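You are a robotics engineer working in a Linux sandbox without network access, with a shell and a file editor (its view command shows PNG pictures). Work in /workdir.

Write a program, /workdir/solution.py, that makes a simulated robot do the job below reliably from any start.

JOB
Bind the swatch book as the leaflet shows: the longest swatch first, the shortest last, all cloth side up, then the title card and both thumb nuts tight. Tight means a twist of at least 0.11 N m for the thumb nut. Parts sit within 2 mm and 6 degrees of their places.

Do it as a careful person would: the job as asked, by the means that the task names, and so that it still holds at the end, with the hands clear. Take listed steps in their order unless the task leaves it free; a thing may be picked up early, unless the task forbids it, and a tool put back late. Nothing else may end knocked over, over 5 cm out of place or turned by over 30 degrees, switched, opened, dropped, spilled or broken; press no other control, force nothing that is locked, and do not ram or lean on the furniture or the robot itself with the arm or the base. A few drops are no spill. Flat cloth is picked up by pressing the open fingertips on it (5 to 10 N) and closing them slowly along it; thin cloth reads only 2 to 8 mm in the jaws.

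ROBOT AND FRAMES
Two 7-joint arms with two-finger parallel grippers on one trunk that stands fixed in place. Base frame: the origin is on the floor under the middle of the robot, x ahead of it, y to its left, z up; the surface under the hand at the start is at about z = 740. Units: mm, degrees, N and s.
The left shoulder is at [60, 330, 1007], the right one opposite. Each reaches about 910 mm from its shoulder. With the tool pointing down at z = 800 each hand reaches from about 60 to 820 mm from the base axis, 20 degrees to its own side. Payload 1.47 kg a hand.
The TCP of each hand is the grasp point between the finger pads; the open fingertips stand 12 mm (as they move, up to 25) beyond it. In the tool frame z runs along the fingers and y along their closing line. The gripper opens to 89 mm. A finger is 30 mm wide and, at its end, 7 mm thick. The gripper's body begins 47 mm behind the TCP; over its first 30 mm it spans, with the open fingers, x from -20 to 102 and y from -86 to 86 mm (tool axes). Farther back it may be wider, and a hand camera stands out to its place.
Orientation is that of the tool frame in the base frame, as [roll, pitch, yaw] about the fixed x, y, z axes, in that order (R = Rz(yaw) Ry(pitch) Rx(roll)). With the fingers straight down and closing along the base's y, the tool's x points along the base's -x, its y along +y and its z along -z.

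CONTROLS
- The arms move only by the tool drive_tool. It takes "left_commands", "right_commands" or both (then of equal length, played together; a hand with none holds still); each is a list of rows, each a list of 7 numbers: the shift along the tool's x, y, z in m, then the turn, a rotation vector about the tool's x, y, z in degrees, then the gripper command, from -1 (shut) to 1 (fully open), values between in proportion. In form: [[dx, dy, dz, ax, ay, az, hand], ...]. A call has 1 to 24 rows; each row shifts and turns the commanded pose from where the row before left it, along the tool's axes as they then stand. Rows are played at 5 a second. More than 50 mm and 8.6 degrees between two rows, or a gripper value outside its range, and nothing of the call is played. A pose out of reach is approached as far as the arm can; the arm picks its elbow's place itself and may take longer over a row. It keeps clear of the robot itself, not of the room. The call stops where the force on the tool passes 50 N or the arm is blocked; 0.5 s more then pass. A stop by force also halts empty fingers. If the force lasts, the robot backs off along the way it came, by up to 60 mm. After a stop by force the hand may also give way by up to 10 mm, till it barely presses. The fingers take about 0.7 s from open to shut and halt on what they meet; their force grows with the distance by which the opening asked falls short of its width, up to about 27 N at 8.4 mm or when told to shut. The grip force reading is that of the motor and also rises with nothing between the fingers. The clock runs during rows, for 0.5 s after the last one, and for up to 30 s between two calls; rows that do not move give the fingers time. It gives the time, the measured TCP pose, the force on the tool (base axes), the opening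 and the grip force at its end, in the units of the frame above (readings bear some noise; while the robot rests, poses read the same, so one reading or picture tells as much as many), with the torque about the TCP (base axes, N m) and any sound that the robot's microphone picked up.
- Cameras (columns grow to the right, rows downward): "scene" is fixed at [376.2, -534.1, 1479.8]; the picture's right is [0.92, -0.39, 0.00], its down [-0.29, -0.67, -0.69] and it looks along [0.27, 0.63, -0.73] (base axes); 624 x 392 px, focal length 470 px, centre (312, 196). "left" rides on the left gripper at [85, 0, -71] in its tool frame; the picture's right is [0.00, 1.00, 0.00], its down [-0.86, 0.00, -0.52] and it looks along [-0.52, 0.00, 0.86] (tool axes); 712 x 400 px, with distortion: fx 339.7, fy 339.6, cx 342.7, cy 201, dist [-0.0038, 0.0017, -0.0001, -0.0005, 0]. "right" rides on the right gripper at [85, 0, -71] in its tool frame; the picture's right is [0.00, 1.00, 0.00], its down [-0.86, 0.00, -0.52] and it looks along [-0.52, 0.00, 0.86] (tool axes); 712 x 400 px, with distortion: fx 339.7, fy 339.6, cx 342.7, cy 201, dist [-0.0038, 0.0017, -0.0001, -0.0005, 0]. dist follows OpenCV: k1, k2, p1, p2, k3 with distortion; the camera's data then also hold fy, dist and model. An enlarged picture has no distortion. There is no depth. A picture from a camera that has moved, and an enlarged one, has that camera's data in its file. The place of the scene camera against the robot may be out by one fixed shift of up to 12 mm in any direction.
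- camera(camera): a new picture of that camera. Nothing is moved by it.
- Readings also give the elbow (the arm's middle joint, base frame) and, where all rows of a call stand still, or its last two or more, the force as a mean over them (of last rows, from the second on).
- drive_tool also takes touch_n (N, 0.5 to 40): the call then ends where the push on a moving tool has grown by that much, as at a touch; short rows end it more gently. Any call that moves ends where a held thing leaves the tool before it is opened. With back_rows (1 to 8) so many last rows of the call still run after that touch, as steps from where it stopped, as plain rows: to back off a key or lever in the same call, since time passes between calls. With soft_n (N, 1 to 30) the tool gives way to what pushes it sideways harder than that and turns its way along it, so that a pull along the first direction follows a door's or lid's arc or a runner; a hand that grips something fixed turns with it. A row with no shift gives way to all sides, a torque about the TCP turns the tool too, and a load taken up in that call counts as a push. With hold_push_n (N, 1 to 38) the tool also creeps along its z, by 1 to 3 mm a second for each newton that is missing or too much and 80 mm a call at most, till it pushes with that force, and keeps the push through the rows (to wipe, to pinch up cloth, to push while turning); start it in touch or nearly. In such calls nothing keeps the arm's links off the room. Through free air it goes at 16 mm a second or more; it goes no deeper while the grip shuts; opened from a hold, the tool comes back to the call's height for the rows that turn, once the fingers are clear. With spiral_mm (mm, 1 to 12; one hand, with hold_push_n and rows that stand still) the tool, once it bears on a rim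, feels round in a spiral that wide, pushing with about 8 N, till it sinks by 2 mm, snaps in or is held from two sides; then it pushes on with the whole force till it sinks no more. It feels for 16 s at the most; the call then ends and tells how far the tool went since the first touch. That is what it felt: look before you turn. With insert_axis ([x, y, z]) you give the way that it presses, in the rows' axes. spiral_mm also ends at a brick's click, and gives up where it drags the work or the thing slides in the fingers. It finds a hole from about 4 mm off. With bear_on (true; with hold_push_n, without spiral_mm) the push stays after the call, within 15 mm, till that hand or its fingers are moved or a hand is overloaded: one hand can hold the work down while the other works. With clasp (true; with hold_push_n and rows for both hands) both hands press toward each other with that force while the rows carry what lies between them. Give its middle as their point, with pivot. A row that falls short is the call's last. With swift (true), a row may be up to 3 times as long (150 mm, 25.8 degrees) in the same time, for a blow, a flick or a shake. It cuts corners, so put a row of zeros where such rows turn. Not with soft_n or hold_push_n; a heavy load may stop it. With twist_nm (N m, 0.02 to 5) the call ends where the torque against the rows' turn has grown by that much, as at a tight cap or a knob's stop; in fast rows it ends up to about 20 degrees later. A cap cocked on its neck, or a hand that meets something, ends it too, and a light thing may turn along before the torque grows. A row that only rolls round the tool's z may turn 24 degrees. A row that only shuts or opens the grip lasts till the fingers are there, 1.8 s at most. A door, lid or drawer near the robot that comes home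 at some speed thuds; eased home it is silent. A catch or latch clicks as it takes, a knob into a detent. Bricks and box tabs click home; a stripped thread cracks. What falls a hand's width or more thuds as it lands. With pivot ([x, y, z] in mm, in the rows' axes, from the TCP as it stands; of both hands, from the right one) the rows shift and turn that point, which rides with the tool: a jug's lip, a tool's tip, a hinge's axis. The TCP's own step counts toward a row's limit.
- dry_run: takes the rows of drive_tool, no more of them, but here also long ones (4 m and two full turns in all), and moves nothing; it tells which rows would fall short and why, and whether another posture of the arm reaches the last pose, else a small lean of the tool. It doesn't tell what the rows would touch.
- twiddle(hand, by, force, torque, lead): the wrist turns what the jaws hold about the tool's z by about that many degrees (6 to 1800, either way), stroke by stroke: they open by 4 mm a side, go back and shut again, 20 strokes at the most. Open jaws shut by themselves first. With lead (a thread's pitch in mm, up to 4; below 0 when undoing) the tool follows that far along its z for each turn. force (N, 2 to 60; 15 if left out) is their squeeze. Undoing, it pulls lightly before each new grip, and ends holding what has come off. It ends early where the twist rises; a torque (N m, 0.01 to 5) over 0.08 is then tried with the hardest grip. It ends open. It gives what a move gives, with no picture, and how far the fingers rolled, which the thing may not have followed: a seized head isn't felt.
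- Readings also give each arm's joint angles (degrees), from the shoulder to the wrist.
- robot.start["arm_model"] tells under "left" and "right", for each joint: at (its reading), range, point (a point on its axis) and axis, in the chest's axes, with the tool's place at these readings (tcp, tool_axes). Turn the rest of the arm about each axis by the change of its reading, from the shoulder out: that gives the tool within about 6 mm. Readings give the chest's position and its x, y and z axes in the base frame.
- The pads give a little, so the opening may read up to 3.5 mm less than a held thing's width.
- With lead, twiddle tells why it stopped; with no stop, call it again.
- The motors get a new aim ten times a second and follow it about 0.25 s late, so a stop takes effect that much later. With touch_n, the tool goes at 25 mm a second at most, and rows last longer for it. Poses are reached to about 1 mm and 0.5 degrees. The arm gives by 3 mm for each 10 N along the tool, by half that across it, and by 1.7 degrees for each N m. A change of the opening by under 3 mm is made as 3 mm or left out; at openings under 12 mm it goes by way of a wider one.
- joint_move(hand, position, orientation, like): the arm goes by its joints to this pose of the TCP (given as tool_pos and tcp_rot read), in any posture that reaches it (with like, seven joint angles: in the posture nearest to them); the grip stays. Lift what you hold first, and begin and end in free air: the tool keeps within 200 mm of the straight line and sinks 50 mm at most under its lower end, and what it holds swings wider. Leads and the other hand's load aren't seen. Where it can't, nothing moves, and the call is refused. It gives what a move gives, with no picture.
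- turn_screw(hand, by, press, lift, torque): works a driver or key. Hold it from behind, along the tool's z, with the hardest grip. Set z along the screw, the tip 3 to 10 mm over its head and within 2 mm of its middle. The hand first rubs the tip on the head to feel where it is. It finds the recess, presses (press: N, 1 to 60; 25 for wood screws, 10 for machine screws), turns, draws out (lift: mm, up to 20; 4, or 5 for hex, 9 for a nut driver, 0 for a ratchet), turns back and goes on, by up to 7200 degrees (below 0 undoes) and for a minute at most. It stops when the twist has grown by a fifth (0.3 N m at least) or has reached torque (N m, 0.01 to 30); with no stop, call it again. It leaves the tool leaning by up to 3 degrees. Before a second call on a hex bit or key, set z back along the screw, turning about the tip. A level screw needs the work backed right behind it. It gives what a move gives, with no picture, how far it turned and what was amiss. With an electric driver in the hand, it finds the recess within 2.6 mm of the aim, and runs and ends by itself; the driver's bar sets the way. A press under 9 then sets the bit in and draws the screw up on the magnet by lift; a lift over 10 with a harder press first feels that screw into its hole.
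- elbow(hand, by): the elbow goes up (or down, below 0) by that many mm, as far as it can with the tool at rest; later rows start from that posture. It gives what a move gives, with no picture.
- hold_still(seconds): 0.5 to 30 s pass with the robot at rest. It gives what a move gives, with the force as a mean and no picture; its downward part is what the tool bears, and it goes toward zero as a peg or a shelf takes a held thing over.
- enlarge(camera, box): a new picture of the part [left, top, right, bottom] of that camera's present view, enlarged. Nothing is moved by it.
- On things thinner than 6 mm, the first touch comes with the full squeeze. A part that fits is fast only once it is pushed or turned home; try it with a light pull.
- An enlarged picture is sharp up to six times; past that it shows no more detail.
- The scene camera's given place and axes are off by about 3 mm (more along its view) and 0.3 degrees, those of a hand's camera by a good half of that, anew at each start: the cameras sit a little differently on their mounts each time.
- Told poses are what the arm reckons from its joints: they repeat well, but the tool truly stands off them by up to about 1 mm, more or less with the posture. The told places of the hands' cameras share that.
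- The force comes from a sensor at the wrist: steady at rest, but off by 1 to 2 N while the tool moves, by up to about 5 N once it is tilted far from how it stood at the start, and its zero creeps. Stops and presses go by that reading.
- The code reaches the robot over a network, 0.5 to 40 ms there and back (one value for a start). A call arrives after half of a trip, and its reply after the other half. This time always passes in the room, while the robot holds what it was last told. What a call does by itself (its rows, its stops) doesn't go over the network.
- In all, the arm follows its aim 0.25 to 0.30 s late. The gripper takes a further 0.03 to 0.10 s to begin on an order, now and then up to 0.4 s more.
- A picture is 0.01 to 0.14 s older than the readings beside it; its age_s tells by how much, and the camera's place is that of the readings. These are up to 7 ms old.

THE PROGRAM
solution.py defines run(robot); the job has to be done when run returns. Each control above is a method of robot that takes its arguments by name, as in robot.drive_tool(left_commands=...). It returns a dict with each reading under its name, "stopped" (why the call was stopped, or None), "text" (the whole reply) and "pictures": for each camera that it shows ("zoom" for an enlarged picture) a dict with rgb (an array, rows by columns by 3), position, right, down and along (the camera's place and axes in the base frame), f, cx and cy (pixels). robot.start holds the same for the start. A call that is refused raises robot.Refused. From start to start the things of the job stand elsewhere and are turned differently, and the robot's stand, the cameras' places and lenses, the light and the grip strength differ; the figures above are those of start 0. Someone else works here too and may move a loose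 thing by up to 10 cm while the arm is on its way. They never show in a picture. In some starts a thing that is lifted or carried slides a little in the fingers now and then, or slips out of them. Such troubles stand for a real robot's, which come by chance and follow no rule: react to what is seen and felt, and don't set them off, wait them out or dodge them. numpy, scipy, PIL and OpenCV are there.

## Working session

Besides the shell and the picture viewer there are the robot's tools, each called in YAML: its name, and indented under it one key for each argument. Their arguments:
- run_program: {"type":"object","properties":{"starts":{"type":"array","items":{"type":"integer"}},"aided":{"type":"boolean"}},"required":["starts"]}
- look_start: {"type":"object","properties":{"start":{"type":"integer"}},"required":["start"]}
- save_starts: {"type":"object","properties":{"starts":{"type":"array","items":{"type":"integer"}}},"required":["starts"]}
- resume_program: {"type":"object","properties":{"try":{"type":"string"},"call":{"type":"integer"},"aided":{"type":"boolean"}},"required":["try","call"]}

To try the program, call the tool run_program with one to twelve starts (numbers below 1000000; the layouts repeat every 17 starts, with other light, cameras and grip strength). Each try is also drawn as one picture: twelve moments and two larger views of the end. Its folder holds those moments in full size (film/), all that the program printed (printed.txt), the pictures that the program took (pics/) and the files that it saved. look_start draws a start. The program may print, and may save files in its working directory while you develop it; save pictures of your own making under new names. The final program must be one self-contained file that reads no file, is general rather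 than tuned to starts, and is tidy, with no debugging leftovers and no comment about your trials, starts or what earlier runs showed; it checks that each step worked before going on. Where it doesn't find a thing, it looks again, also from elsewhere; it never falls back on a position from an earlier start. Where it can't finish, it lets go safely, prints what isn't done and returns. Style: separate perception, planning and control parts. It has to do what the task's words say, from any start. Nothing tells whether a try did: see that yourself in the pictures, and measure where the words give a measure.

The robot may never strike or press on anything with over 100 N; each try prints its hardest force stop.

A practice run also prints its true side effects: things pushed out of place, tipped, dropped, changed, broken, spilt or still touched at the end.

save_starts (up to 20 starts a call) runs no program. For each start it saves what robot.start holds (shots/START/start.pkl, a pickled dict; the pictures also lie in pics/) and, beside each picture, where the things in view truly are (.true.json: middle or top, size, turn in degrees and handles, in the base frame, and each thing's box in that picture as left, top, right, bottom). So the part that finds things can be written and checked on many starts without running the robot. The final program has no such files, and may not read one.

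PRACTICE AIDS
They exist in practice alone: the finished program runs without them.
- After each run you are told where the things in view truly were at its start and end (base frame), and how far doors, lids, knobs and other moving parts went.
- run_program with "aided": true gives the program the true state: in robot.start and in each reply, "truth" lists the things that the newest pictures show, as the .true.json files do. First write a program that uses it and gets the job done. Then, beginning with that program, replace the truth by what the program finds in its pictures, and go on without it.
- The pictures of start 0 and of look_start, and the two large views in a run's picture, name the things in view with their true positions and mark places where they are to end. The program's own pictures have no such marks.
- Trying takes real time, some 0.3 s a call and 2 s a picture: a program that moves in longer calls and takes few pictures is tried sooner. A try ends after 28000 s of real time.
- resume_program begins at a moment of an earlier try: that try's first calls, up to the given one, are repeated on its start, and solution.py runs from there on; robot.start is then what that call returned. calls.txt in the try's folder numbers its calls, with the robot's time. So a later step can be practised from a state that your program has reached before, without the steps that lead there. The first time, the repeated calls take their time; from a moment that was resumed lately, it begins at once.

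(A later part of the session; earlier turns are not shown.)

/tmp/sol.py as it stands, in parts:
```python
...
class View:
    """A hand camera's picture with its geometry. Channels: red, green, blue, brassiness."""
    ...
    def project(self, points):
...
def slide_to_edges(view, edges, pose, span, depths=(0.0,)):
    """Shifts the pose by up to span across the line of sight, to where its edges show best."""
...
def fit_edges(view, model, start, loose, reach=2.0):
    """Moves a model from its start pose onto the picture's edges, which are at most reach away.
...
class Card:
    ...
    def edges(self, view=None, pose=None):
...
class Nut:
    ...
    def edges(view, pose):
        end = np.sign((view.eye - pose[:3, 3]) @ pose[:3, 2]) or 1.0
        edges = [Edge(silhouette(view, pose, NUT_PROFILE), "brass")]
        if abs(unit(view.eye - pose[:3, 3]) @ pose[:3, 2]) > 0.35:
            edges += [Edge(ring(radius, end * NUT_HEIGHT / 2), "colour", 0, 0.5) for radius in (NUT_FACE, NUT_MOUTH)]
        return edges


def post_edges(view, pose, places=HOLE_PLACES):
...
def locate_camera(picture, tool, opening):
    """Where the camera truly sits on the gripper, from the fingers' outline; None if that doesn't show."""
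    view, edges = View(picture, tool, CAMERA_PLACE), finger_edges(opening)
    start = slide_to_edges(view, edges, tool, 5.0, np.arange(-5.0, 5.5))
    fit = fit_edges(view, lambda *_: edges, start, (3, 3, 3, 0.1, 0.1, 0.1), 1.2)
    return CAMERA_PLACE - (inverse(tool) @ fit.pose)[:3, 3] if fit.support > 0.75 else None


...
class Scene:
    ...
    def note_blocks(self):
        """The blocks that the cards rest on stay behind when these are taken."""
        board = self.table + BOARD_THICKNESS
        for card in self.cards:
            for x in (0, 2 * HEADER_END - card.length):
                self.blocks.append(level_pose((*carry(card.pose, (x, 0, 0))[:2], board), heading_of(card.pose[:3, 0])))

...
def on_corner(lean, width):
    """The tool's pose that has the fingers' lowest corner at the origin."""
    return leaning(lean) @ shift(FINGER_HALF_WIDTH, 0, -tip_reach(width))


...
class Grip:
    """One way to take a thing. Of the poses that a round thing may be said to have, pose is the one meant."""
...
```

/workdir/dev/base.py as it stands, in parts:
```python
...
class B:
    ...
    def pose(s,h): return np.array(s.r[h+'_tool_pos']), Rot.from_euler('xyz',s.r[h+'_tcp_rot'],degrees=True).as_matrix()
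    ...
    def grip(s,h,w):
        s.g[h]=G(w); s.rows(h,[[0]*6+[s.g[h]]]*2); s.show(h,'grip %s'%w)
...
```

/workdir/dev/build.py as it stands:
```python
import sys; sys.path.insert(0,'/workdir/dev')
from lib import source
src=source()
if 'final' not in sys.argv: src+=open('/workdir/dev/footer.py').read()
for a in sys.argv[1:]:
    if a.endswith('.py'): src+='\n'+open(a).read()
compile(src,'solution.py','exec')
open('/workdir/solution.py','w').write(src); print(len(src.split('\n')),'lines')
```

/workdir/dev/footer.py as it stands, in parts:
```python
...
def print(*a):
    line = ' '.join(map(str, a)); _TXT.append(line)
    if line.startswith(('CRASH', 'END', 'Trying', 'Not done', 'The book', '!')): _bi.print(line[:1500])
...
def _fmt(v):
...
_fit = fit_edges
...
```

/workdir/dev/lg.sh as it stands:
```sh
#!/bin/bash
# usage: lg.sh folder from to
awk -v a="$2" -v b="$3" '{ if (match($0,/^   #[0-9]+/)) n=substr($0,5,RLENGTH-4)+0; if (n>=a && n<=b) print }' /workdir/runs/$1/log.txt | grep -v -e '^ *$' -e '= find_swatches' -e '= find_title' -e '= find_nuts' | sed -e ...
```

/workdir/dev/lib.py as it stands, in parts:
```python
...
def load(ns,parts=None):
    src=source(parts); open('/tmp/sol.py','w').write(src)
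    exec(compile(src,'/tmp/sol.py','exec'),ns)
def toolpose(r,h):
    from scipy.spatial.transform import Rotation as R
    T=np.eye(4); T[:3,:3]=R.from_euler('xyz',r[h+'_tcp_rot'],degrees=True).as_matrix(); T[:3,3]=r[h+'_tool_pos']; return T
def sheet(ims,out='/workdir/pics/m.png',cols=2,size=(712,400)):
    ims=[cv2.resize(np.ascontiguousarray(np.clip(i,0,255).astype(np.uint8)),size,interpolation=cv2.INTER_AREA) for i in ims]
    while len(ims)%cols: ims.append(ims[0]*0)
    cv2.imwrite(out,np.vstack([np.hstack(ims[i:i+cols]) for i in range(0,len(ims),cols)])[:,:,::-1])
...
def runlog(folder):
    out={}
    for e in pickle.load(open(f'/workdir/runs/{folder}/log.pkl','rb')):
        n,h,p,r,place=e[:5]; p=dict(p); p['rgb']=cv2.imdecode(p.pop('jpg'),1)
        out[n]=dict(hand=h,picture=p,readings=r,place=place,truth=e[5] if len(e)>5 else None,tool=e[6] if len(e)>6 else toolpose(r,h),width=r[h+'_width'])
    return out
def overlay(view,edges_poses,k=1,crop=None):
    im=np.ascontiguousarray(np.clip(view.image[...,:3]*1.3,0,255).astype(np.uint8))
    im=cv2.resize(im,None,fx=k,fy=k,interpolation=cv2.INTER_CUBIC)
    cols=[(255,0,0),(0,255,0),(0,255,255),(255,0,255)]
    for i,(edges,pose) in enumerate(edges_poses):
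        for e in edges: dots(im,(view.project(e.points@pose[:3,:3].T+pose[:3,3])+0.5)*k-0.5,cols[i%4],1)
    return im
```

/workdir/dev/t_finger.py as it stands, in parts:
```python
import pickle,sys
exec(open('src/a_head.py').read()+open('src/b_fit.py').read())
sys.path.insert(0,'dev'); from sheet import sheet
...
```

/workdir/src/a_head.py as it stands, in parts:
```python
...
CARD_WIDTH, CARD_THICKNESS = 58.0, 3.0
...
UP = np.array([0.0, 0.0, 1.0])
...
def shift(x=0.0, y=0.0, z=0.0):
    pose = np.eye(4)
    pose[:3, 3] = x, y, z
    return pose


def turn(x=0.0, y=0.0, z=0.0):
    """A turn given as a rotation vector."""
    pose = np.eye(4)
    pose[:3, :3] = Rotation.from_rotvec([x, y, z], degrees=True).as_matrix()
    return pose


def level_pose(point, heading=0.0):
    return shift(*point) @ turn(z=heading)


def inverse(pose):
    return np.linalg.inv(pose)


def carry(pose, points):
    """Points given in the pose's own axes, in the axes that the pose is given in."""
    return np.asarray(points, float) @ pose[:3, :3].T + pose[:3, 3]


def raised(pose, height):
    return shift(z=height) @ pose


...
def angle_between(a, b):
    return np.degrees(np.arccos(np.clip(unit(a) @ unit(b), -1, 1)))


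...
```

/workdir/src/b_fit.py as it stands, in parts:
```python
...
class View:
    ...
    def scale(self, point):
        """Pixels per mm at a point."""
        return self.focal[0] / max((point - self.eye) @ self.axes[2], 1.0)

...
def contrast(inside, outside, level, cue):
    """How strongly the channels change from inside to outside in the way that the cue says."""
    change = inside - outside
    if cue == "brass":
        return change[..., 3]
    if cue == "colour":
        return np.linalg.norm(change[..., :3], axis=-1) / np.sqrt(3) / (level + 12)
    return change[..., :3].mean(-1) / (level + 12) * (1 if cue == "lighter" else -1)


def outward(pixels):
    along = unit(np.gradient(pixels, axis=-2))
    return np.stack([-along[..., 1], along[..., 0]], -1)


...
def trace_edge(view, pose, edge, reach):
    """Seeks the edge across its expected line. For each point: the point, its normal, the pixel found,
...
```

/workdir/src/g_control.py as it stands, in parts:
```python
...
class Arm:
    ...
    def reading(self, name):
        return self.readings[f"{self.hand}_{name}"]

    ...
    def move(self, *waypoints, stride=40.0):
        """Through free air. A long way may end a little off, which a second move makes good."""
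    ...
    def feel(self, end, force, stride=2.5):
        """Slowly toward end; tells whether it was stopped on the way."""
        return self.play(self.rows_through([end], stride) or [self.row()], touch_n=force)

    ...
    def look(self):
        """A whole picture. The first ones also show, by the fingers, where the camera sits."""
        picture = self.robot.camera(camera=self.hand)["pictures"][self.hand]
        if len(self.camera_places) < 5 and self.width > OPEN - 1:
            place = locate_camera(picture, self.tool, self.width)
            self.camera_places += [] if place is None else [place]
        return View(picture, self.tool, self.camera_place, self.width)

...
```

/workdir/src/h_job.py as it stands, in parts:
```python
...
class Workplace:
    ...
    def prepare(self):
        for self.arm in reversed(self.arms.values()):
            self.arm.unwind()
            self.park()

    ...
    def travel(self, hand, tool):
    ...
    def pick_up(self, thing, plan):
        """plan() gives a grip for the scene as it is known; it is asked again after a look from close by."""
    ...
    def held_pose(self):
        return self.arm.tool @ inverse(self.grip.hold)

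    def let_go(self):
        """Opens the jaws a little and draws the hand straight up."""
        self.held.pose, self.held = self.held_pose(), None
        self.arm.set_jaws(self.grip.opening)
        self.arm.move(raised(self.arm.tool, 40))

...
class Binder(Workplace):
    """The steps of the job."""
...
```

View /workdir/runs/012_start0/film.png

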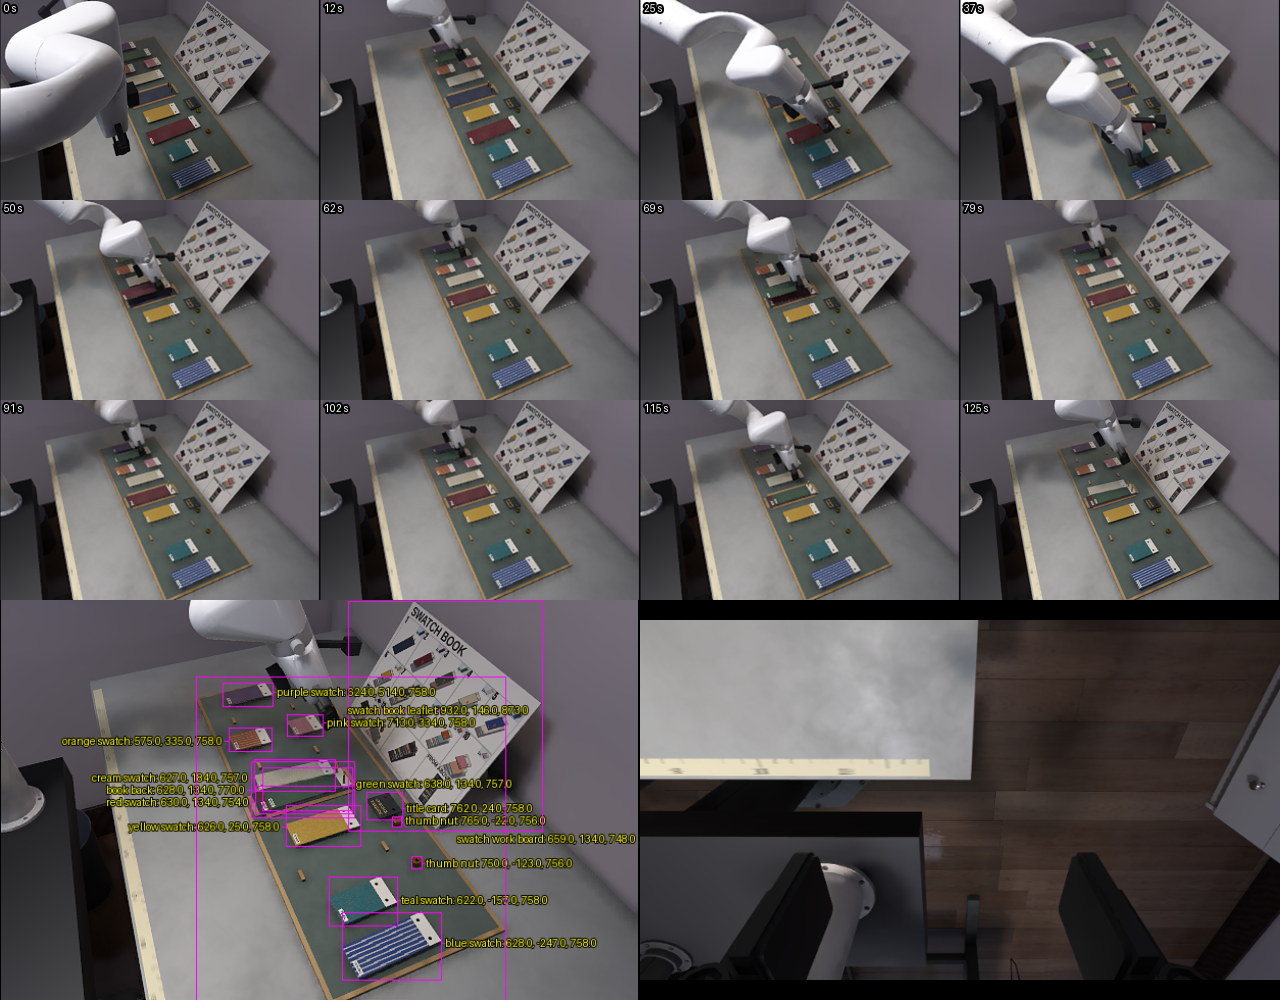

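```bash
cd /workdir; cat > /tmp/t.py <<'EOF'
import sys; sys.path.insert(0,'/workdir/dev')
from lib import *; load(globals(),'abcd')
L=runlog('012_start0'); print([ (n,e['picture']['f']>400) for n,e in L.items()])
ims=[]
for n in (34,47,60,72):
    if n not in L: continue
    e=L[n]; v=View(e['picture'],e['tool'],e['place'],e['width'])
    b=level_pose((713.88,134.7,790.7),0.1)
    st=slide_to_edges(v,post_edges(v,b),b,5); f=fit_edges(v,post_edges,st,(3,3,.01,.1,.1,2)); print(n,st[:3,3],f.pose[:3,3],f.support)
    im=overlay(v,[(post_edges(v,f.pose),f.pose)],4)
    br=np.clip(v.image[...,3]*300+60,0,255); br=cv2.resize(np.dstack([br]*3),None,fx=4,fy=4,interpolation=cv2.INTER_CUBIC)
    for y in (18,-18):
        c=(v.project(carry(b,(0,y,0)))*4).astype(int); sl=np.s_[c[1]-150:c[1]+150,c[0]-150:c[0]+150]
        ims+=[im[sl],br[sl]]
sheet(ims,cols=4,size=(300,300))
EOF
python /tmp/t.py; dev/lg.sh 012_start0 30 48
```

```text
[(6, False), (8, True), (10, False), (12, False), (14, False), (16, False), (18, False), (20, False), (22, False), (24, False), (26, False), (33, True), (36, True), (39, True), (41, False), (47, True), (53, False), (60, True), (66, False), (72, True), (75, True), (78, True), (80, False), (89, False)]
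47 [713.54 135.06 790.82] [713.74 135.21 790.82] 0.4391891891891892
60 [713.88 134.7  790.7 ] [714.07 134.67 790.7 ] 0.52
72 [714.56 134.7  790.47] [714.47 134.68 790.47] 0.8108108108108109
   #30 left 2 t45.6 [680.7, -66.6, 777.6] [-179.8, -17.8, 1.4] F [0.3, 0.6, 0.5] w 72.0  
   #31 left 2 t47.3 [680.8, -66.5, 777.8] [179.8, -17.6, 1.5] F [0.3, 0.5, 0.2] w 58.0  
> thread Card(198 <719.45 -64.98 759.85|-0.0 0.0 1.6>)
   #32 left 10 t49.9 [650.8, 135.3, 819.4] [180.0, -18.2, 0.4] F [0.4, 0.5, 0.3] w 58.0  
   #33 enlarge {'camera': 'left', 'box': [183, 71, 509, 255]}
  = locate <689.20 135.57 801.78|0.0 -0.2 0.4> 7 [3, 1, 3, 1, 4, 1] 0.50 -> <689.11 135.59 801.66|0.2 0.8 0.5> (0.2s)
    support 0.98
  = locate <714.01 134.88 790.96|0.0 0.0 0.2> 5 [3, 3, 0.01, 0.10, 0.10, 2] 0.50 -> <713.88 134.88 790.95|0.0 -0.0 0.1> (0.1s)
    support 0.89
   #34 left 3 t51.3 [675.4, 134.4, 815.2] [-180.0, -18.2, -0.1] F [0.3, 0.5, 0.2] w 58.0  
   #35 left {'touch_n': 12.0} t54.7 [676.2, 134.3, 781.8] [-180.0, -18.2, -0.1] F [0.2, 0.5, 0.4] w 58.0  
   #36 enlarge {'camera': 'left', 'box': [213, 121, 473, 267]}
  = locate <714.51 134.26 764.06|-0.0 -0.2 -0.0> 5 [3, 3, 3, 2, 4, 2] 0.50 -> <714.33 134.31 765.82|0.0 -2.5 0.0> (0.1s)
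    support 0.92
  = thread  -> True (0.5s)
> let_go 
   #37 left 2 t56.0 [676.1, 134.4, 781.8] [-180.0, -18.2, -0.1] F [0.2, 0.5, 0.7] w 72.0  
   #38 left 2 t57.0 [676.2, 134.3, 822.7] [-180.0, -18.2, -0.1] F [0.5, 0.4, 0.4] w 72.0  
   #39 enlarge {'camera': 'left', 'box': [248, 123, 435, 228]}
  = locate <713.88 134.88 755.95|0.0 0.0 0.1> 5 [3, 3, 3, 2, 4, 2] 0.50 -> <714.54 134.73 755.79|-0.3 1.2 0.1> (0.1s)
    support 0.92
> bind Card(181 <718.95 424.85 761.07|0.1 -0.3 -0.8>)
> search . the 181 mm swatch .
> pick_up Card(181 <718.95 424.85 761.07|0.1 -0.3 -0.8>) .
  = choose_grip [[0, <701.88 134.86 790.95|0.0 0.0 0.1>]] left -> Grip(left tool<683.09 425.33 777.91|-179.9 -12.3 -0.9> d7.0 o72 c0.3 goal<701.88 134.86 790.95|0.0 0.0 0.1>) (0.0s)
   #40 left 11 t60.0 [682.8, 426.1, 831.9] [-179.8, -12.0, -0.8] F [0.2, 0.2, 0.4] w 88.8  
> confirm Card(181 <718.95 424.85 761.07|0.1 -0.3 -0.8>)
   #41 camera {'camera': 'left'}
  = locate <718.95 424.85 761.07|0.1 -0.3 -0.8> 9 [4, 4, 3, 3, 3, 4] 0.65 -> <718.89 424.78 759.95|0.8 -1.0 -1.1> (0.1s)
    support 1.00
  = choose_grip [[0, <701.88 134.86 790.95|0.0 0.0 0.1>]] left -> Grip(left tool<683.13 425.50 776.98|180.0 -12.0 -1.1> d7.0 o72 c0.2 goal<701.88 134.86 790.95|0.0 0.0 0.1>) (0.0s)
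   #42 left 3 t61.6 [683.9, 424.9, 785.5] [179.7, -11.9, -1.2] F [0.4, 0.3, 0.4] w 72.0  
   #43 left {'touch_n': 6.0} t63.1 [684.2, 425.8, 774.7] [-179.8, -12.0, -1.3] F [0.2, 0.1, 0.5] w 72.0  
   #44 left 2 t64.1 [683.1, 424.9, 776.1] [-179.8, -12.1, -0.9] F [0.3, 0.1, 0.4] w 72.0  
   #45 left 2 t65.8 [682.8, 424.9, 776.2] [-179.8, -12.1, -0.9] F [0.2, 0.2, 0.4] w 58.0  
> thread Card(181 <718.89 424.78 759.95|-0.0 0.0 -1.1>)
   #46 left 12 t68.7 [652.7, 135.7, 818.7] [179.6, -12.0, -0.1] F [0.2, 0.4, 0.0] w 58.0  
   #47 enlarge {'camera': 'left', 'box': [176, 69, 513, 258]}
  = locate <688.47 135.48 802.55|-0.4 -0.0 -0.2> 7 [3, 1, 3, 1, 4, 1] 0.50 -> <688.47 135.16 803.19|-1.1 0.5 -0.4> (0.2s)
    support 0.85
  = locate <713.88 134.88 790.95|0.0 0.0 0.1> 5 [3, 3, 0.01, 0.10, 0.10, 2] 0.50 -> None (0.1s)
    support 0.41
Trying again: the posts don't show.
> recover 
> put_down <718.89 424.78 759.95|-0.0 0.0 -1.1>
   #48 left 12 t72.0 [682.3, 425.4, 787.9] [-179.8, -12.2, -1.0] F [0.2, 0.2, 0.3] w 58.0  
```

View /workdir/pics/m.png

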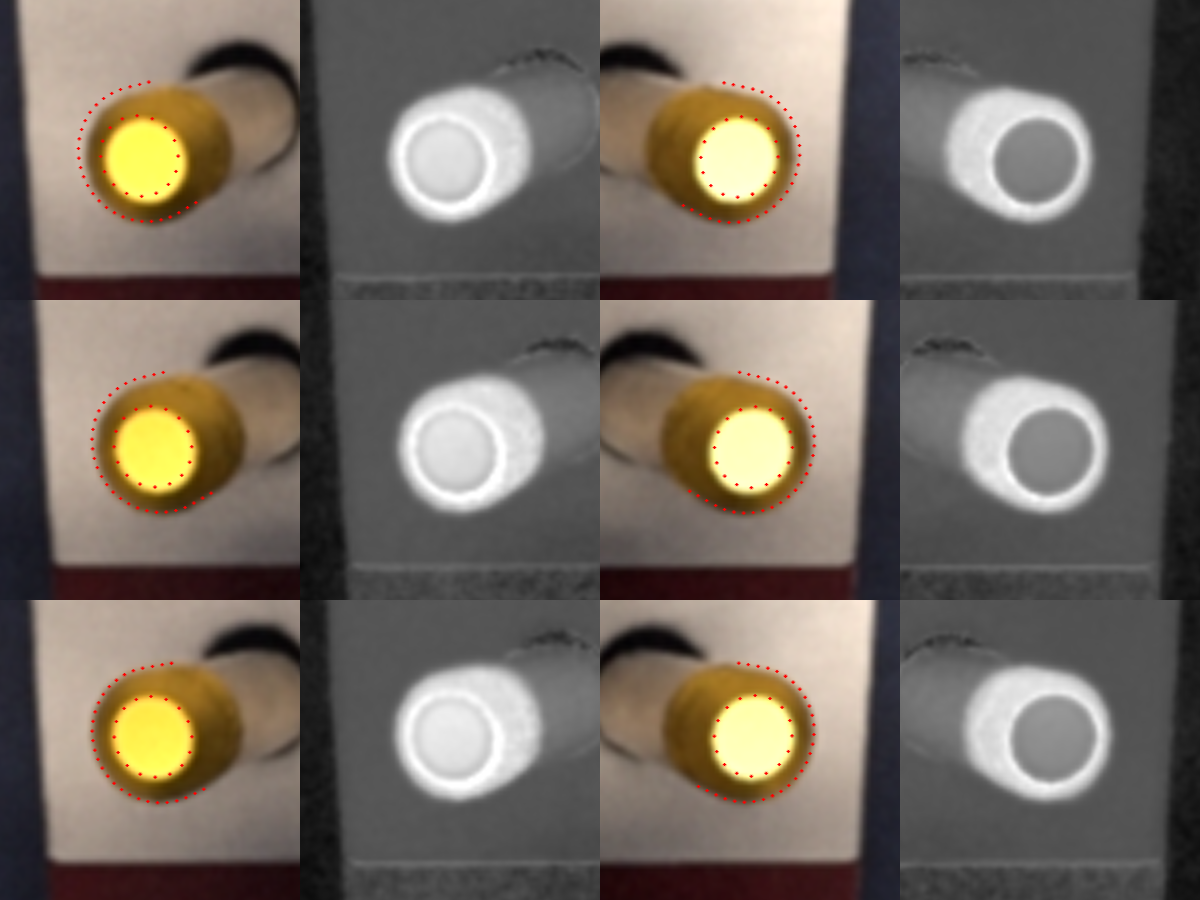

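```bash
cd /workdir; cat > dev/x_grip.py <<'EOF'
def _truth_scene(s, robot):
    T = robot.start['truth']; sc = s.scene; bd = [t for t in T if t['name'].endswith('board')][0]['centre']
    sc.book = level_pose((bd[0] + 55, bd[1], 790.5)); sc.leaflet = level_pose((bd[0] + 55 + 118, bd[1] - 20, 740)) @ turn(y=-63)
    s.named = {}
    for t in T:
        if t['name'].endswith(('swatch', 'card')):
            L = t['size'][1]; c = Card(level_pose((*t['centre'][:2], 760), t['yaw'] + 90) @ shift(L / 2 - 14), L, L == 52, 1); sc.cards.append(c); s.named[t['name']] = c
        if t['name'] == 'thumb nut': sc.nuts.append(Nut(level_pose(t['centre']) @ (turn(y=90) if t['tilt'] > 45 else np.eye(4))))
    sc.note_blocks()
def _work(s):
    robot = s.arms['left'].robot
    s.prepare(); _truth_scene(s, robot); s.take_in = lambda v: None
    name = 'green swatch'; card = s.named[name]
    def report(tag):
        v = s.arm.look(); t = _S['truth'][name]; exp = s.held_pose()
        f = _fit(v, card.edges, slide_to_edges(v, card.edges(), exp, 6, (-3, 0, 3)), (3, 1, 3, 1, 4, 1)); d = inverse(exp) @ f.pose
        print('!', tag, 'w', s.arm.width, 'ff', s.arm.reading('finger_force'), 'fit', _fmt(d), '%.2f' % f.support, 'true tilt', t['tilt'], np.subtract(t['foot_top_z'], exp[2, 3]).round())
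    for lean, behind, depth in ((12, 46, 7), (0, 46, 7), (12, 46, 10), (0, 46, 10), (12, 88, 7), (0, 77, 7), (25, 42, 7), (12, 46, 7)):
        try:
            hold = shift(-behind - 15 * (lean == 0), 0, -depth) @ on_corner(lean, CARD_WIDTH)
            s.pick_up(card, lambda: Grip(card.pose, hold, CARD_WIDTH, depth, 2, 0, 'left', 72.0, card.pose))
            print('! ---', lean, behind, depth)
            t0 = raised(s.arm.tool, 25); s.arm.move(t0, stride=10); report('lifted')
            s.arm.move(shift(y=80) @ t0, t0, shift(y=80) @ t0, t0); report('moved ')
            robot.hold_still(seconds=4); report('waited')
            s.arm.feel(raised(t0, -26), 5); s.let_go(); card.pose = s.grip.pose
        except Mishap as m:
            print('!', str(m)[:90]); break
Binder.work = _work
EOF
python dev/build.py dev/x_grip.py
```

```text
1488 lines
```

run_program:
  starts: [0,3]
  aided: true

```text
start 0: the program ran to its end; ended at 180 s after 125 calls; force stops 0; side effects: none; picture: runs/013_start0/film.png
truly, at the start (base frame, mm): red swatch middle [634.0, -68.0, 758.0], turned -88.0 degrees; green swatch middle [642.0, 426.0, 758.0], turned -91.0 degrees; cream swatch middle [640.0, 244.0, 758.0], turned -89.0 degrees; blue swatch middle [628.0, -247.0, 758.0], turned -88.0 degrees; yellow swatch middle [626.0, 25.0, 758.0], turned -91.0 degrees; purple swatch middle [624.0, 514.0, 758.0], turned -89.0 degrees; teal swatch middle [622.0, -157.0, 758.0], turned -88.0 degrees; orange swatch middle [575.0, 335.0, 758.0], turned -91.0 degrees; pink swatch middle [713.0, 334.0, 758.0], turned -89.0 degrees; title card middle [762.0, 24.0, 758.0], turned -90.0 degrees; thumb nut middle [750.0, -123.0, 756.0], turned -96.0 degrees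; thumb nut middle [765.0, -22.0, 756.0], turned 91.0 degrees; book back middle [628.0, 134.0, 770.0], turned -90.0 degrees; swatch work board middle [659.0, 134.0, 748.0], turned -90.0 degrees
truly, at the end (base frame, mm): red swatch middle [634.0, -68.0, 758.0], turned -88.0 degrees; green swatch middle [644.0, 427.0, 758.0], turned -90.0 degrees; cream swatch middle [640.0, 244.0, 758.0], turned -89.0 degrees; blue swatch middle [628.0, -247.0, 758.0], turned -88.0 degrees; yellow swatch middle [626.0, 25.0, 758.0], turned -91.0 degrees; purple swatch middle [624.0, 514.0, 758.0], turned -89.0 degrees; teal swatch middle [622.0, -157.0, 758.0], turned -88.0 degrees; orange swatch middle [575.0, 335.0, 758.0], turned -91.0 degrees; pink swatch middle [713.0, 334.0, 758.0], turned -89.0 degrees; title card middle [762.0, 24.0, 758.0], turned -90.0 degrees; thumb nut middle [750.0, -123.0, 756.0], turned -96.0 degrees; thumb nut middle [765.0, -22.0, 756.0], turned 91.0 degrees; swatch work board middle [659.0, 134.0, 748.0], turned -90.0 degrees; book back middle [628.0, 134.0, 770.0], turned -90.0 degrees; swatch book leaflet middle [932.0, 146.0, 873.0], turned -91.0 degrees
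! --- 12 46 7
! lifted w 58.0 ff 26.6 fit <-0.64 0.52 -0.74|0.6 -0.5 0.6> 1.00 true tilt 1 [-4. -0.]
! moved  w 58.0 ff 26.9 fit <-0.68 0.54 -0.76|0.6 -0.6 0.6> 1.00 true tilt 1 [-4. -0.]
! waited w 58.0 ff 26.9 fit <-0.65 0.50 -0.76|0.6 -0.5 0.6> 1.00 true tilt 1 [-4. -0.]
! --- 0 46 7
! lifted w 58.0 ff 26.8 fit <-0.11 0.01 -1.38|-0.0 -0.1 -0.2> 1.00 true tilt 0 [-5. -1.]
! moved  w 58.0 ff 27.0 fit <-0.12 -0.01 -1.40|-0.1 -0.3 -0.2> 1.00 true tilt 1 [-5. -1.]
! waited w 58.0 ff 27.0 fit <-0.14 0.00 -1.39|-0.0 -0.4 -0.2> 0.99 true tilt 0 [-5. -1.]
! --- 12 46 10
! lifted w 58.0 ff 26.7 fit <-0.10 0.10 -0.12|0.4 -0.6 0.2> 1.00 true tilt 1 [-3.  0.]
! moved  w 58.0 ff 27.1 fit <-0.12 0.12 -0.12|0.4 -0.6 0.2> 1.00 true tilt 1 [-3.  1.]
! waited w 58.0 ff 27.1 fit <-0.13 0.08 -0.10|0.4 -0.5 0.2> 1.00 true tilt 1 [-3.  1.]
! --- 0 46 10
! lifted w 58.0 ff 27.1 fit <-0.09 0.37 0.03|1.0 0.0 0.5> 0.98 true tilt 1 [-3.  2.]
! moved  w 58.0 ff 26.8 fit <-0.07 0.32 -0.01|1.0 0.1 0.5> 1.00 true tilt 1 [-4.  1.]
! waited w 58.0 ff 26.8 fit <-0.11 0.32 0.00|1.0 -0.1 0.5> 1.00 true tilt 1 [-4. -0.]
! --- 12 88 7
! lifted w 58.0 ff 26.5 fit <0.39 0.64 -0.43|0.1 -0.3 0.3> 1.00 true tilt 0 [-3. -0.]
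! moved  w 58.0 ff 26.7 fit <0.34 0.52 -0.43|0.0 -0.1 0.3> 1.00 true tilt 0 [-4. -0.]
! waited w 58.0 ff 26.7 fit <0.35 0.48 -0.45|0.0 -0.3 0.3> 1.00 true tilt 0 [-4. -0.]
! --- 0 77 7
! lifted w 58.0 ff 26.9 fit <-0.27 0.19 0.21|0.6 -0.6 0.0> 0.93 true tilt 1 [-3.  1.]
! moved  w 58.0 ff 26.9 fit <-0.26 0.17 0.22|0.7 -0.3 -0.1> 0.94 true tilt 1 [-2.  1.]
! waited w 58.0 ff 26.9 fit <-0.27 0.18 0.21|0.7 -0.4 0.0> 0.94 true tilt 1 [-2.  1.]
! --- 25 42 7
! lifted w 58.0 ff 26.4 fit <-0.36 -0.06 -0.56|0.2 -0.7 -0.1> 1.00 true tilt 0 [-3.  0.]
! moved  w 58.0 ff 26.8 fit <-0.51 0.04 0.79|0.1 -2.9 -0.1> 0.99 true tilt 2 [-10.   1.]
! waited w 58.0 ff 26.8 fit <-0.54 0.04 0.80|0.2 -2.8 -0.0> 1.00 true tilt 2 [-10.   1.]
! --- 12 46 7
! lifted w 58.0 ff 27.1 fit <-0.39 0.30 0.09|0.9 -0.4 0.2> 1.00 true tilt 1 [-3. -0.]
! moved  w 58.0 ff 26.7 fit <-0.37 0.31 0.09|0.9 -0.4 0.3> 1.00 true tilt 1 [-3.  1.]
! waited w 58.0 ff 26.7 fit <-0.33 0.28 0.11|1.0 -0.3 0.3> 1.00 true tilt 1 [-3.  1.]
END 125 calls

start 3: the program ran to its end; ended at 176 s after 124 calls; force stops 0; side effects: none; picture: runs/013_start3/film.png
truly, at the start (base frame, mm): red swatch middle [584.0, -18.0, 758.0], turned -88.0 degrees; green swatch middle [592.0, 476.0, 758.0], turned -91.0 degrees; cream swatch middle [590.0, 294.0, 758.0], turned -89.0 degrees; blue swatch middle [578.0, -197.0, 758.0], turned -88.0 degrees; yellow swatch middle [576.0, 75.0, 758.0], turned -91.0 degrees; purple swatch middle [574.0, 564.0, 758.0], turned -89.0 degrees; teal swatch middle [572.0, -107.0, 758.0], turned -88.0 degrees; orange swatch middle [525.0, 385.0, 758.0], turned -91.0 degrees; pink swatch middle [663.0, 384.0, 758.0], turned -89.0 degrees; title card middle [712.0, 74.0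, 758.0], turned -90.0 degrees; thumb nut middle [709.0, 177.0, 756.0], turned -79.0 degrees; thumb nut middle [730.0, -141.0, 756.0], turned 28.0 degrees; book back middle [578.0, 184.0, 770.0], turned -90.0 degrees; swatch work board middle [609.0, 184.0, 748.0], turned -90.0 degrees
truly, at the end (base frame, mm): red swatch middle [584.0, -18.0, 758.0], turned -88.0 degrees; green swatch middle [593.0, 479.0, 758.0], turned -90.0 degrees; cream swatch middle [590.0, 294.0, 758.0], turned -89.0 degrees; yellow swatch middle [576.0, 75.0, 758.0], turned -91.0 degrees; purple swatch middle [574.0, 564.0, 758.0], turned -89.0 degrees; orange swatch middle [525.0, 385.0, 758.0], turned -91.0 degrees; pink swatch middle [663.0, 384.0, 758.0], turned -89.0 degrees; swatch work board middle [609.0, 184.0, 748.0], turned -90.0 degrees; book back middle [578.0, 184.0, 770.0], turned -90.0 degrees; swatch book leaflet middle [880.0, 157.0, 873.0], turned -90.0 degrees
! --- 12 46 7
! lifted w 57.9 ff 27.5 fit <-0.75 0.50 -0.10|0.7 -0.4 0.7> 1.00 true tilt 1 [-5. -1.]
! moved  w 57.9 ff 27.8 fit <-0.76 0.42 -0.07|0.7 -0.4 0.7> 1.00 true tilt 1 [-4. -0.]
! waited w 57.9 ff 27.8 fit <-0.75 0.34 -0.06|0.8 -0.3 0.6> 1.00 true tilt 0 [-4. -0.]
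! --- 0 46 7
! lifted w 57.9 ff 27.4 fit <0.23 0.15 -0.78|0.6 -0.2 0.3> 0.99 true tilt 0 [-5. -1.]
! moved  w 57.9 ff 27.4 fit <0.12 0.20 -0.72|0.6 -0.1 0.3> 0.99 true tilt 1 [-5. -1.]
! waited w 57.9 ff 27.4 fit <0.14 0.19 -0.74|0.6 -0.0 0.3> 1.00 true tilt 1 [-5. -1.]
! --- 12 46 10
! lifted w 57.9 ff 27.3 fit <0.64 0.12 0.38|0.8 -0.4 0.3> 1.00 true tilt 1 [-4.  0.]
! moved  w 57.9 ff 27.9 fit <0.65 0.12 0.39|0.9 -0.3 0.3> 1.00 true tilt 1 [-5.  1.]
! waited w 57.9 ff 27.9 fit <0.65 0.10 0.38|0.8 -0.4 0.3> 1.00 true tilt 1 [-5.  1.]
! --- 0 46 10
! lifted w 57.9 ff 28.1 fit <-0.52 0.01 -0.44|0.4 -0.5 0.0> 1.00 true tilt 0 [-5. -1.]
! moved  w 57.9 ff 27.4 fit <-0.49 -0.13 -0.45|0.4 -0.5 0.1> 0.99 true tilt 0 [-5. -1.]
! waited w 57.9 ff 27.4 fit <-0.51 -0.20 -0.46|0.4 -0.4 0.1> 0.99 true tilt 0 [-5. -1.]
! --- 12 88 7
! lifted w 57.9 ff 27.7 fit <-0.04 -0.38 0.37|0.3 0.0 -0.4> 0.99 true tilt 1 [-3. -0.]
! moved  w 57.9 ff 27.1 fit <-0.04 -0.39 0.37|0.3 -0.2 -0.4> 1.00 true tilt 0 [-3.  1.]
! waited w 57.9 ff 27.1 fit <-0.08 -0.39 0.36|0.3 -0.3 -0.4> 1.00 true tilt 0 [-3. -0.]
! --- 0 77 7
! lifted w 57.9 ff 28.0 fit <-1.07 -0.24 -0.22|0.2 0.2 -0.1> 0.95 true tilt 0 [-4. -1.]
! moved  w 57.9 ff 28.2 fit <-1.09 -0.23 -0.20|0.2 0.1 -0.2> 0.94 true tilt 0 [-4. -1.]
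! waited w 57.9 ff 28.2 fit <-1.08 -0.20 -0.21|0.2 0.0 -0.2> 0.96 true tilt 0 [-4. -1.]
! --- 25 42 7
! lifted w 57.9 ff 27.5 fit <0.31 0.42 -0.26|0.4 -0.5 0.5> 1.00 true tilt 1 [-5. -1.]
! moved  w 57.9 ff 28.0 fit <0.31 0.33 -0.24|0.4 -0.3 0.5> 0.99 true tilt 1 [-5. -1.]
! waited w 57.9 ff 28.0 fit <0.29 0.32 -0.22|0.4 -0.1 0.5> 1.00 true tilt 1 [-5. -1.]
! --- 12 46 7
! lifted w 57.9 ff 27.5 fit <0.04 -0.00 -0.65|0.0 -0.4 -0.1> 1.00 true tilt 0 [-4. -1.]
! moved  w 57.9 ff 27.4 fit <-0.01 -0.02 -0.64|-0.1 -0.5 -0.1> 1.00 true tilt 0 [-5. -1.]
! waited w 57.9 ff 27.4 fit <0.02 -0.06 -0.62|0.0 -0.2 -0.1> 1.00 true tilt 0 [-5. -1.]
END 124 calls
```

```bash
cd /workdir; python - <<'EOF'
s=open('dev/x_grip.py').read()
a=s.index("    for lean, behind, depth in"); b=s.index("        try:")
s=s[:a]+"    for lean, behind, depth in ((12, 46, 7), (12, 88, 7), (12, 46, 10)) * 3:\n"+s[b:]
a=s.index("            t0 = raised"); b=s.index("        except Mishap")
s=s[:a]+"""            t0 = s.arm.tool; s.travel('left', s.scene.book @ shift(-25, 0, 11) @ hold); report('there')
            s.travel('left', raised(t0, 12)); report('back ')
            s.arm.feel(raised(t0, -1), 5); s.let_go(); card.pose = s.grip.pose
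"""+s[b:]
s=s.replace("print('! ---', lean, behind, depth)","tag0 = '%d %d %d ' % (lean, behind, depth)").replace("report('there')","report(tag0 + 'there')").replace("report('back ')","report(tag0 + 'back ')").replace("'w', s.arm.width, 'ff', s.arm.reading('finger_force'), ","")
open('dev/x_grip2.py','w').write(s)
EOF
python dev/build.py dev/x_grip2.py
```

```text
1487 lines
```

run_program:
  starts: [0,3]
  aided: true

```text
start 0: the program ran to its end; ended at 159 s after 118 calls; force stops 0; side effects: none; picture: runs/014_start0/film.png
truly, at the start (base frame, mm): red swatch middle [634.0, -68.0, 758.0], turned -88.0 degrees; green swatch middle [642.0, 426.0, 758.0], turned -91.0 degrees; cream swatch middle [640.0, 244.0, 758.0], turned -89.0 degrees; blue swatch middle [628.0, -247.0, 758.0], turned -88.0 degrees; yellow swatch middle [626.0, 25.0, 758.0], turned -91.0 degrees; purple swatch middle [624.0, 514.0, 758.0], turned -89.0 degrees; teal swatch middle [622.0, -157.0, 758.0], turned -88.0 degrees; orange swatch middle [575.0, 335.0, 758.0], turned -91.0 degrees; pink swatch middle [713.0, 334.0, 758.0], turned -89.0 degrees; title card middle [762.0, 24.0, 758.0], turned -90.0 degrees; thumb nut middle [750.0, -123.0, 756.0], turned -96.0 degrees; thumb nut middle [765.0, -22.0, 756.0], turned 91.0 degrees; book back middle [628.0, 134.0, 770.0], turned -90.0 degrees; swatch work board middle [659.0, 134.0, 748.0], turned -90.0 degrees
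truly, at the end (base frame, mm): red swatch middle [634.0, -68.0, 758.0], turned -88.0 degrees; green swatch middle [649.0, 424.0, 758.0], turned -92.0 degrees; cream swatch middle [640.0, 244.0, 758.0], turned -89.0 degrees; blue swatch middle [628.0, -247.0, 758.0], turned -88.0 degrees; yellow swatch middle [626.0, 25.0, 758.0], turned -91.0 degrees; purple swatch middle [624.0, 514.0, 758.0], turned -89.0 degrees; teal swatch middle [622.0, -157.0, 758.0], turned -88.0 degrees; orange swatch middle [575.0, 335.0, 758.0], turned -91.0 degrees; pink swatch middle [713.0, 334.0, 758.0], turned -89.0 degrees; title card middle [762.0, 24.0, 758.0], turned -90.0 degrees; thumb nut middle [750.0, -123.0, 756.0], turned -96.0 degrees; thumb nut middle [765.0, -22.0, 756.0], turned 91.0 degrees; swatch work board middle [659.0, 134.0, 748.0], turned -90.0 degrees; book back middle [628.0, 134.0, 770.0], turned -90.0 degrees; swatch book leaflet middle [932.0, 146.0, 873.0], turned -91.0 degrees
! 12 46 7 there fit <-0.63 0.10 -0.53|0.3 -0.7 0.1> 1.00 true tilt 1 [-6. -1.]
! 12 46 7 back  fit <-0.58 0.02 -0.40|0.3 -0.9 0.1> 1.00 true tilt 0 [-4.  0.]
! 12 88 7 there fit <0.02 0.29 -0.19|-0.2 -1.0 0.1> 0.99 true tilt 0 [-3. -0.]
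! 12 88 7 back  fit <0.07 0.28 -0.37|0.1 -0.1 0.1> 0.99 true tilt 0 [-3. -0.]
! 12 46 10 there fit <0.05 0.08 -0.47|-0.4 -0.5 0.3> 1.00 true tilt 1 [-4.  0.]
! 12 46 10 back  fit <0.09 0.10 -0.25|-0.1 -0.8 0.1> 1.00 true tilt 1 [-3.  1.]
! 12 46 7 there fit <0.05 -0.12 0.83|-0.1 -3.4 -0.2> 1.00 true tilt 3 [-12.   2.]
! 12 46 7 back  fit <0.60 -0.15 -1.00|0.9 -2.7 0.1> 0.99 true tilt 4 [-15.   1.]
! 12 88 7 there fit <-0.38 0.09 0.17|-0.0 -0.8 0.1> 1.00 true tilt 0 [-4.  0.]
! 12 88 7 back  fit <-0.42 0.11 0.12|0.2 -0.7 0.0> 0.97 true tilt 1 [-3.  1.]
! 12 46 10 there fit <-0.55 -0.08 -0.25|-0.2 -1.0 -0.1> 1.00 true tilt 1 [-4. -0.]
! 12 46 10 back  fit <-0.77 0.06 1.02|0.3 -4.6 -0.1> 0.99 true tilt 4 [-14.   2.]
! 12 46 7 there fit <0.60 -0.58 1.91|0.5 -0.4 0.3> 0.87 true tilt 1 [-4.  2.]
! 12 46 7 back  fit <-0.30 0.25 -0.55|0.7 -0.5 0.2> 1.00 true tilt 0 [-4.  0.]
! 12 88 7 there fit <-0.54 0.30 0.20|-0.1 -0.8 0.2> 1.00 true tilt 1 [-5.  1.]
! 12 88 7 back  fit <-0.72 0.27 0.28|0.0 -0.6 0.1> 0.99 true tilt 0 [-3.  1.]
! the left hand was stopped: stopped in row 4 (left hand): the held thing left the tool; the
END 118 calls

start 3: the program ran to its end; ended at 108 s after 79 calls; force stops 0; side effects: none; picture: runs/014_start3/film.png
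truly, at the start (base frame, mm): red swatch middle [584.0, -18.0, 758.0], turned -88.0 degrees; green swatch middle [592.0, 476.0, 758.0], turned -91.0 degrees; cream swatch middle [590.0, 294.0, 758.0], turned -89.0 degrees; blue swatch middle [578.0, -197.0, 758.0], turned -88.0 degrees; yellow swatch middle [576.0, 75.0, 758.0], turned -91.0 degrees; purple swatch middle [574.0, 564.0, 758.0], turned -89.0 degrees; teal swatch middle [572.0, -107.0, 758.0], turned -88.0 degrees; orange swatch middle [525.0, 385.0, 758.0], turned -91.0 degrees; pink swatch middle [663.0, 384.0, 758.0], turned -89.0 degrees; title card middle [712.0, 74.0, 758.0], turned -90.0 degrees; thumb nut middle [709.0, 177.0, 756.0], turned -79.0 degrees; thumb nut middle [730.0, -141.0, 756.0], turned 28.0 degrees; book back middle [578.0, 184.0, 770.0], turned -90.0 degrees; swatch work board middle [609.0, 184.0, 748.0], turned -90.0 degrees
truly, at the end (base frame, mm): red swatch middle [584.0, -18.0, 758.0], turned -88.0 degrees; green swatch middle [564.0, 227.0, 754.0], turned -90.0 degrees; cream swatch middle [590.0, 294.0, 758.0], turned -89.0 degrees; blue swatch middle [578.0, -197.0, 758.0], turned -88.0 degrees; yellow swatch middle [576.0, 75.0, 758.0], turned -91.0 degrees; purple swatch middle [574.0, 564.0, 758.0], turned -89.0 degrees; teal swatch middle [572.0, -107.0, 758.0], turned -88.0 degrees; orange swatch middle [525.0, 385.0, 758.0], turned -91.0 degrees; pink swatch middle [663.0, 384.0, 758.0], turned -89.0 degrees; title card middle [712.0, 74.0, 758.0], turned -90.0 degrees; thumb nut middle [709.0, 177.0, 756.0], turned -79.0 degrees; swatch work board middle [609.0, 184.0, 748.0], turned -90.0 degrees; book back middle [578.0, 184.0, 770.0], turned -90.0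 degrees; swatch book leaflet middle [880.0, 157.0, 873.0], turned -90.0 degrees
! 12 46 7 there fit <-0.98 0.30 -0.36|0.3 -0.4 0.5> 1.00 true tilt 0 [-5. -1.]
! 12 46 7 back  fit <-1.01 0.32 -0.47|0.2 -0.7 0.5> 0.99 true tilt 0 [-4. -1.]
! 12 88 7 there fit <-0.22 -0.02 -5.24|0.1 0.2 -0.1> 1.00 true tilt 0 [-9. -5.]
! 12 88 7 back  fit <-0.13 -0.05 -5.06|0.1 0.5 -0.1> 0.97 true tilt 1 [-9. -2.]
! 12 46 10 there fit <0.15 -0.08 -0.54|0.2 -0.0 -0.3> 0.96 true tilt 0 [-4. -0.]
! 12 46 10 back  fit <0.11 -0.14 -0.65|0.2 0.0 -0.2> 0.99 true tilt 1 [-4. -0.]
! 12 46 7 there fit <-0.67 0.32 -0.76|0.5 -0.2 0.4> 0.98 true tilt 0 [-5. -1.]
! 12 46 7 back  fit <-0.71 0.16 -0.40|0.7 -0.3 0.3> 1.00 true tilt 1 [-5. -1.]
! 12 88 7 there fit <0.00 0.59 0.15|0.3 -0.2 0.2> 1.00 true tilt 1 [-4.  1.]
! 12 88 7 back  fit <-0.13 0.46 0.41|0.5 0.4 0.3> 0.97 true tilt 1 [-4.  0.]
! 12 46 10 there fit <-0.13 -0.16 -1.04|0.3 -0.2 -0.1> 1.00 true tilt 1 [-5.  0.]
! the left hand was stopped: stopped in row 5 (left hand): the held thing left the tool; the
END 79 calls
```

```bash
cd /workdir; python - <<'EOF'
p='src/b_fit.py'; s=open(p).read()
old=s[s.index('    change = inside - outside\n'):s.index('def outward')]
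new='''    change = inside - outside
    if cue in ("lighter", "darker"):
        return change[..., :3].mean(-1) / (level + 12) * (1 if cue == "lighter" else -1)
    strength = np.linalg.norm(change[..., :3], axis=-1) / np.sqrt(3) / (level + 12)
    return strength * np.clip(change[..., 3] / 0.04, -1, 1) if cue == "brass" else strength


'''
s=s.replace(old,new); open(p,'w').write(s)
EOF
cat > dev/t_post.py <<'EOF'
import sys; sys.path.insert(0,'/workdir/dev')
from lib import *; load(globals(),'abcd')
views=[]
for f,ns in (('011_start0',(8,34,53,59)),('012_start0',(8,33,47,60,72))):
    L=runlog(f)
    for n in ns: e=L[n]; views.append((f'{f}#{n}',View(e['picture'],e['tool'],e['place'],e['width']),level_pose((714,134.5,790.3))))
for f,c in (('008_start1',(664,134)),('008_start2',(664,134)),('008_start7',(714,184)),('008_start11',(664,184))):
    log=pickle.load(open(f'runs/{f}/log.pkl','rb'))
    pl=np.median([x for x in (locate_camera(p,toolpose(r,'left'),88.8) for tag,p,r,t in log if tag=='survey left') if x is not None],axis=0)
    for tag,p,r,t in log:
        if tag=='posts': views.append((f,View(p,toolpose(r,'left'),pl,88.8),level_pose((c[0],c[1]+.5,790.3))))
if __name__=='__main__':
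  for name,v,b in views:
    st=slide_to_edges(v,post_edges(v,b),b,5); f=fit_edges(v,post_edges,st,(3,3,3,.1,.1,2)); out=[]
    for e in post_edges(v,f.pose):
        pts,nr,found,strength,_,_=trace_edge(v,f.pose,e,4); m=((found-v.project(carry(f.pose,pts)))*nr).sum(1)/v.scale(b[:3,3]); out.append(np.median(m))
    print(name,f.pose[:3,3]-b[:3,3],round(f.support,2),np.array(out),'view',round(angle_between(v.eye-b[:3,3],UP)),'scale',round(v.scale(b[:3,3]),1))
EOF
python dev/t_post.py
```

```text
011_start0#8 [-0.09  0.22  0.31] 1.0 [-0.02  0.03 -0.   -0.03] view 17 scale 8.9
011_start0#34 [-0.15  0.03  0.29] 1.0 [0.01 0.04 0.02 0.02] view 3 scale 6.2
011_start0#53 [ 0.21  0.17 -0.38] 1.0 [-0.02  0.07 -0.02  0.05] view 4 scale 6.5
011_start0#59 [ 0.21 -0.49 -0.29] 1.0 [-0.02  0.05 -0.01  0.05] view 6 scale 6.7
012_start0#8 [-0.04  0.36  0.42] 1.0 [-0.02  0.03  0.01 -0.03] view 17 scale 8.8
012_start0#33 [-0.12  0.32 -0.16] 1.0 [0.01 0.05 0.01 0.02] view 3 scale 6.2
012_start0#47 [-0.49  0.65 -0.84] 1.0 [-0.02  0.06 -0.01  0.05] view 3 scale 6.4
012_start0#60 [-0.12  0.16 -0.45] 1.0 [-0.03  0.06 -0.03  0.05] view 3 scale 6.5
012_start0#72 [0.41 0.19 0.05] 1.0 [-0.02  0.05 -0.02  0.04] view 3 scale 6.5
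008_start1 [-0.31  0.35 -0.51] 0.99 [-0.06  0.01 -0.05  0.01] view 40 scale 7.8
008_start1 [-0.14  0.59 -0.3 ] 0.99 [-0.   -0.   -0.    0.02] view 18 scale 7.7
008_start1 [-0.59  0.31 -0.04] 1.0 [-0.    0.01 -0.    0.02] view 4 scale 7.8
008_start1 [-0.61  0.03 -0.9 ] 0.95 [-0.05  0.   -0.02  0.01] view 39 scale 7.8
008_start2 [ 0.12 -0.09  0.24] 0.98 [-0.05  0.02 -0.05  0.01] view 38 scale 7.8
008_start2 [-0.05  0.18  0.43] 1.0 [-0.    0.01 -0.   -0.01] view 15 scale 7.7
008_start2 [-0.09  0.17  0.38] 1.0 [0.   0.02 0.   0.01] view 3 scale 7.7
008_start2 [-0.02  0.01 -0.23] 0.9 [-0.03  0.01 -0.01 -0.  ] view 38 scale 7.8
008_start7 [-0.2  -0.21  0.41] 0.98 [-0.04  0.01 -0.05  0.01] view 39 scale 7.8
008_start7 [-0.36 -0.31  0.61] 1.0 [-0.    0.01 -0.    0.  ] view 17 scale 7.8
008_start7 [-0.05 -0.55  0.53] 1.0 [-0.    0.01  0.    0.01] view 4 scale 7.8
008_start7 [-0.28 -0.72  0.11] 0.9 [-0.03  0.01 -0.   -0.  ] view 39 scale 7.8
008_start11 [-0.1  -0.02 -0.08] 0.96 [-0.07  0.06 -0.09  0.03] view 39 scale 7.7
008_start11 [-0.14 -0.17  0.41] 1.0 [ 0.    0.03  0.   -0.03] view 17 scale 7.7
008_start11 [-0.16 -0.2   0.57] 1.0 [0.01 0.03 0.01 0.04] view 4 scale 7.7
008_start11 [ 0.16 -0.56 -0.23] 0.88 [-0.07 -0.01  0.01 -0.03] view 38 scale 7.7
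```

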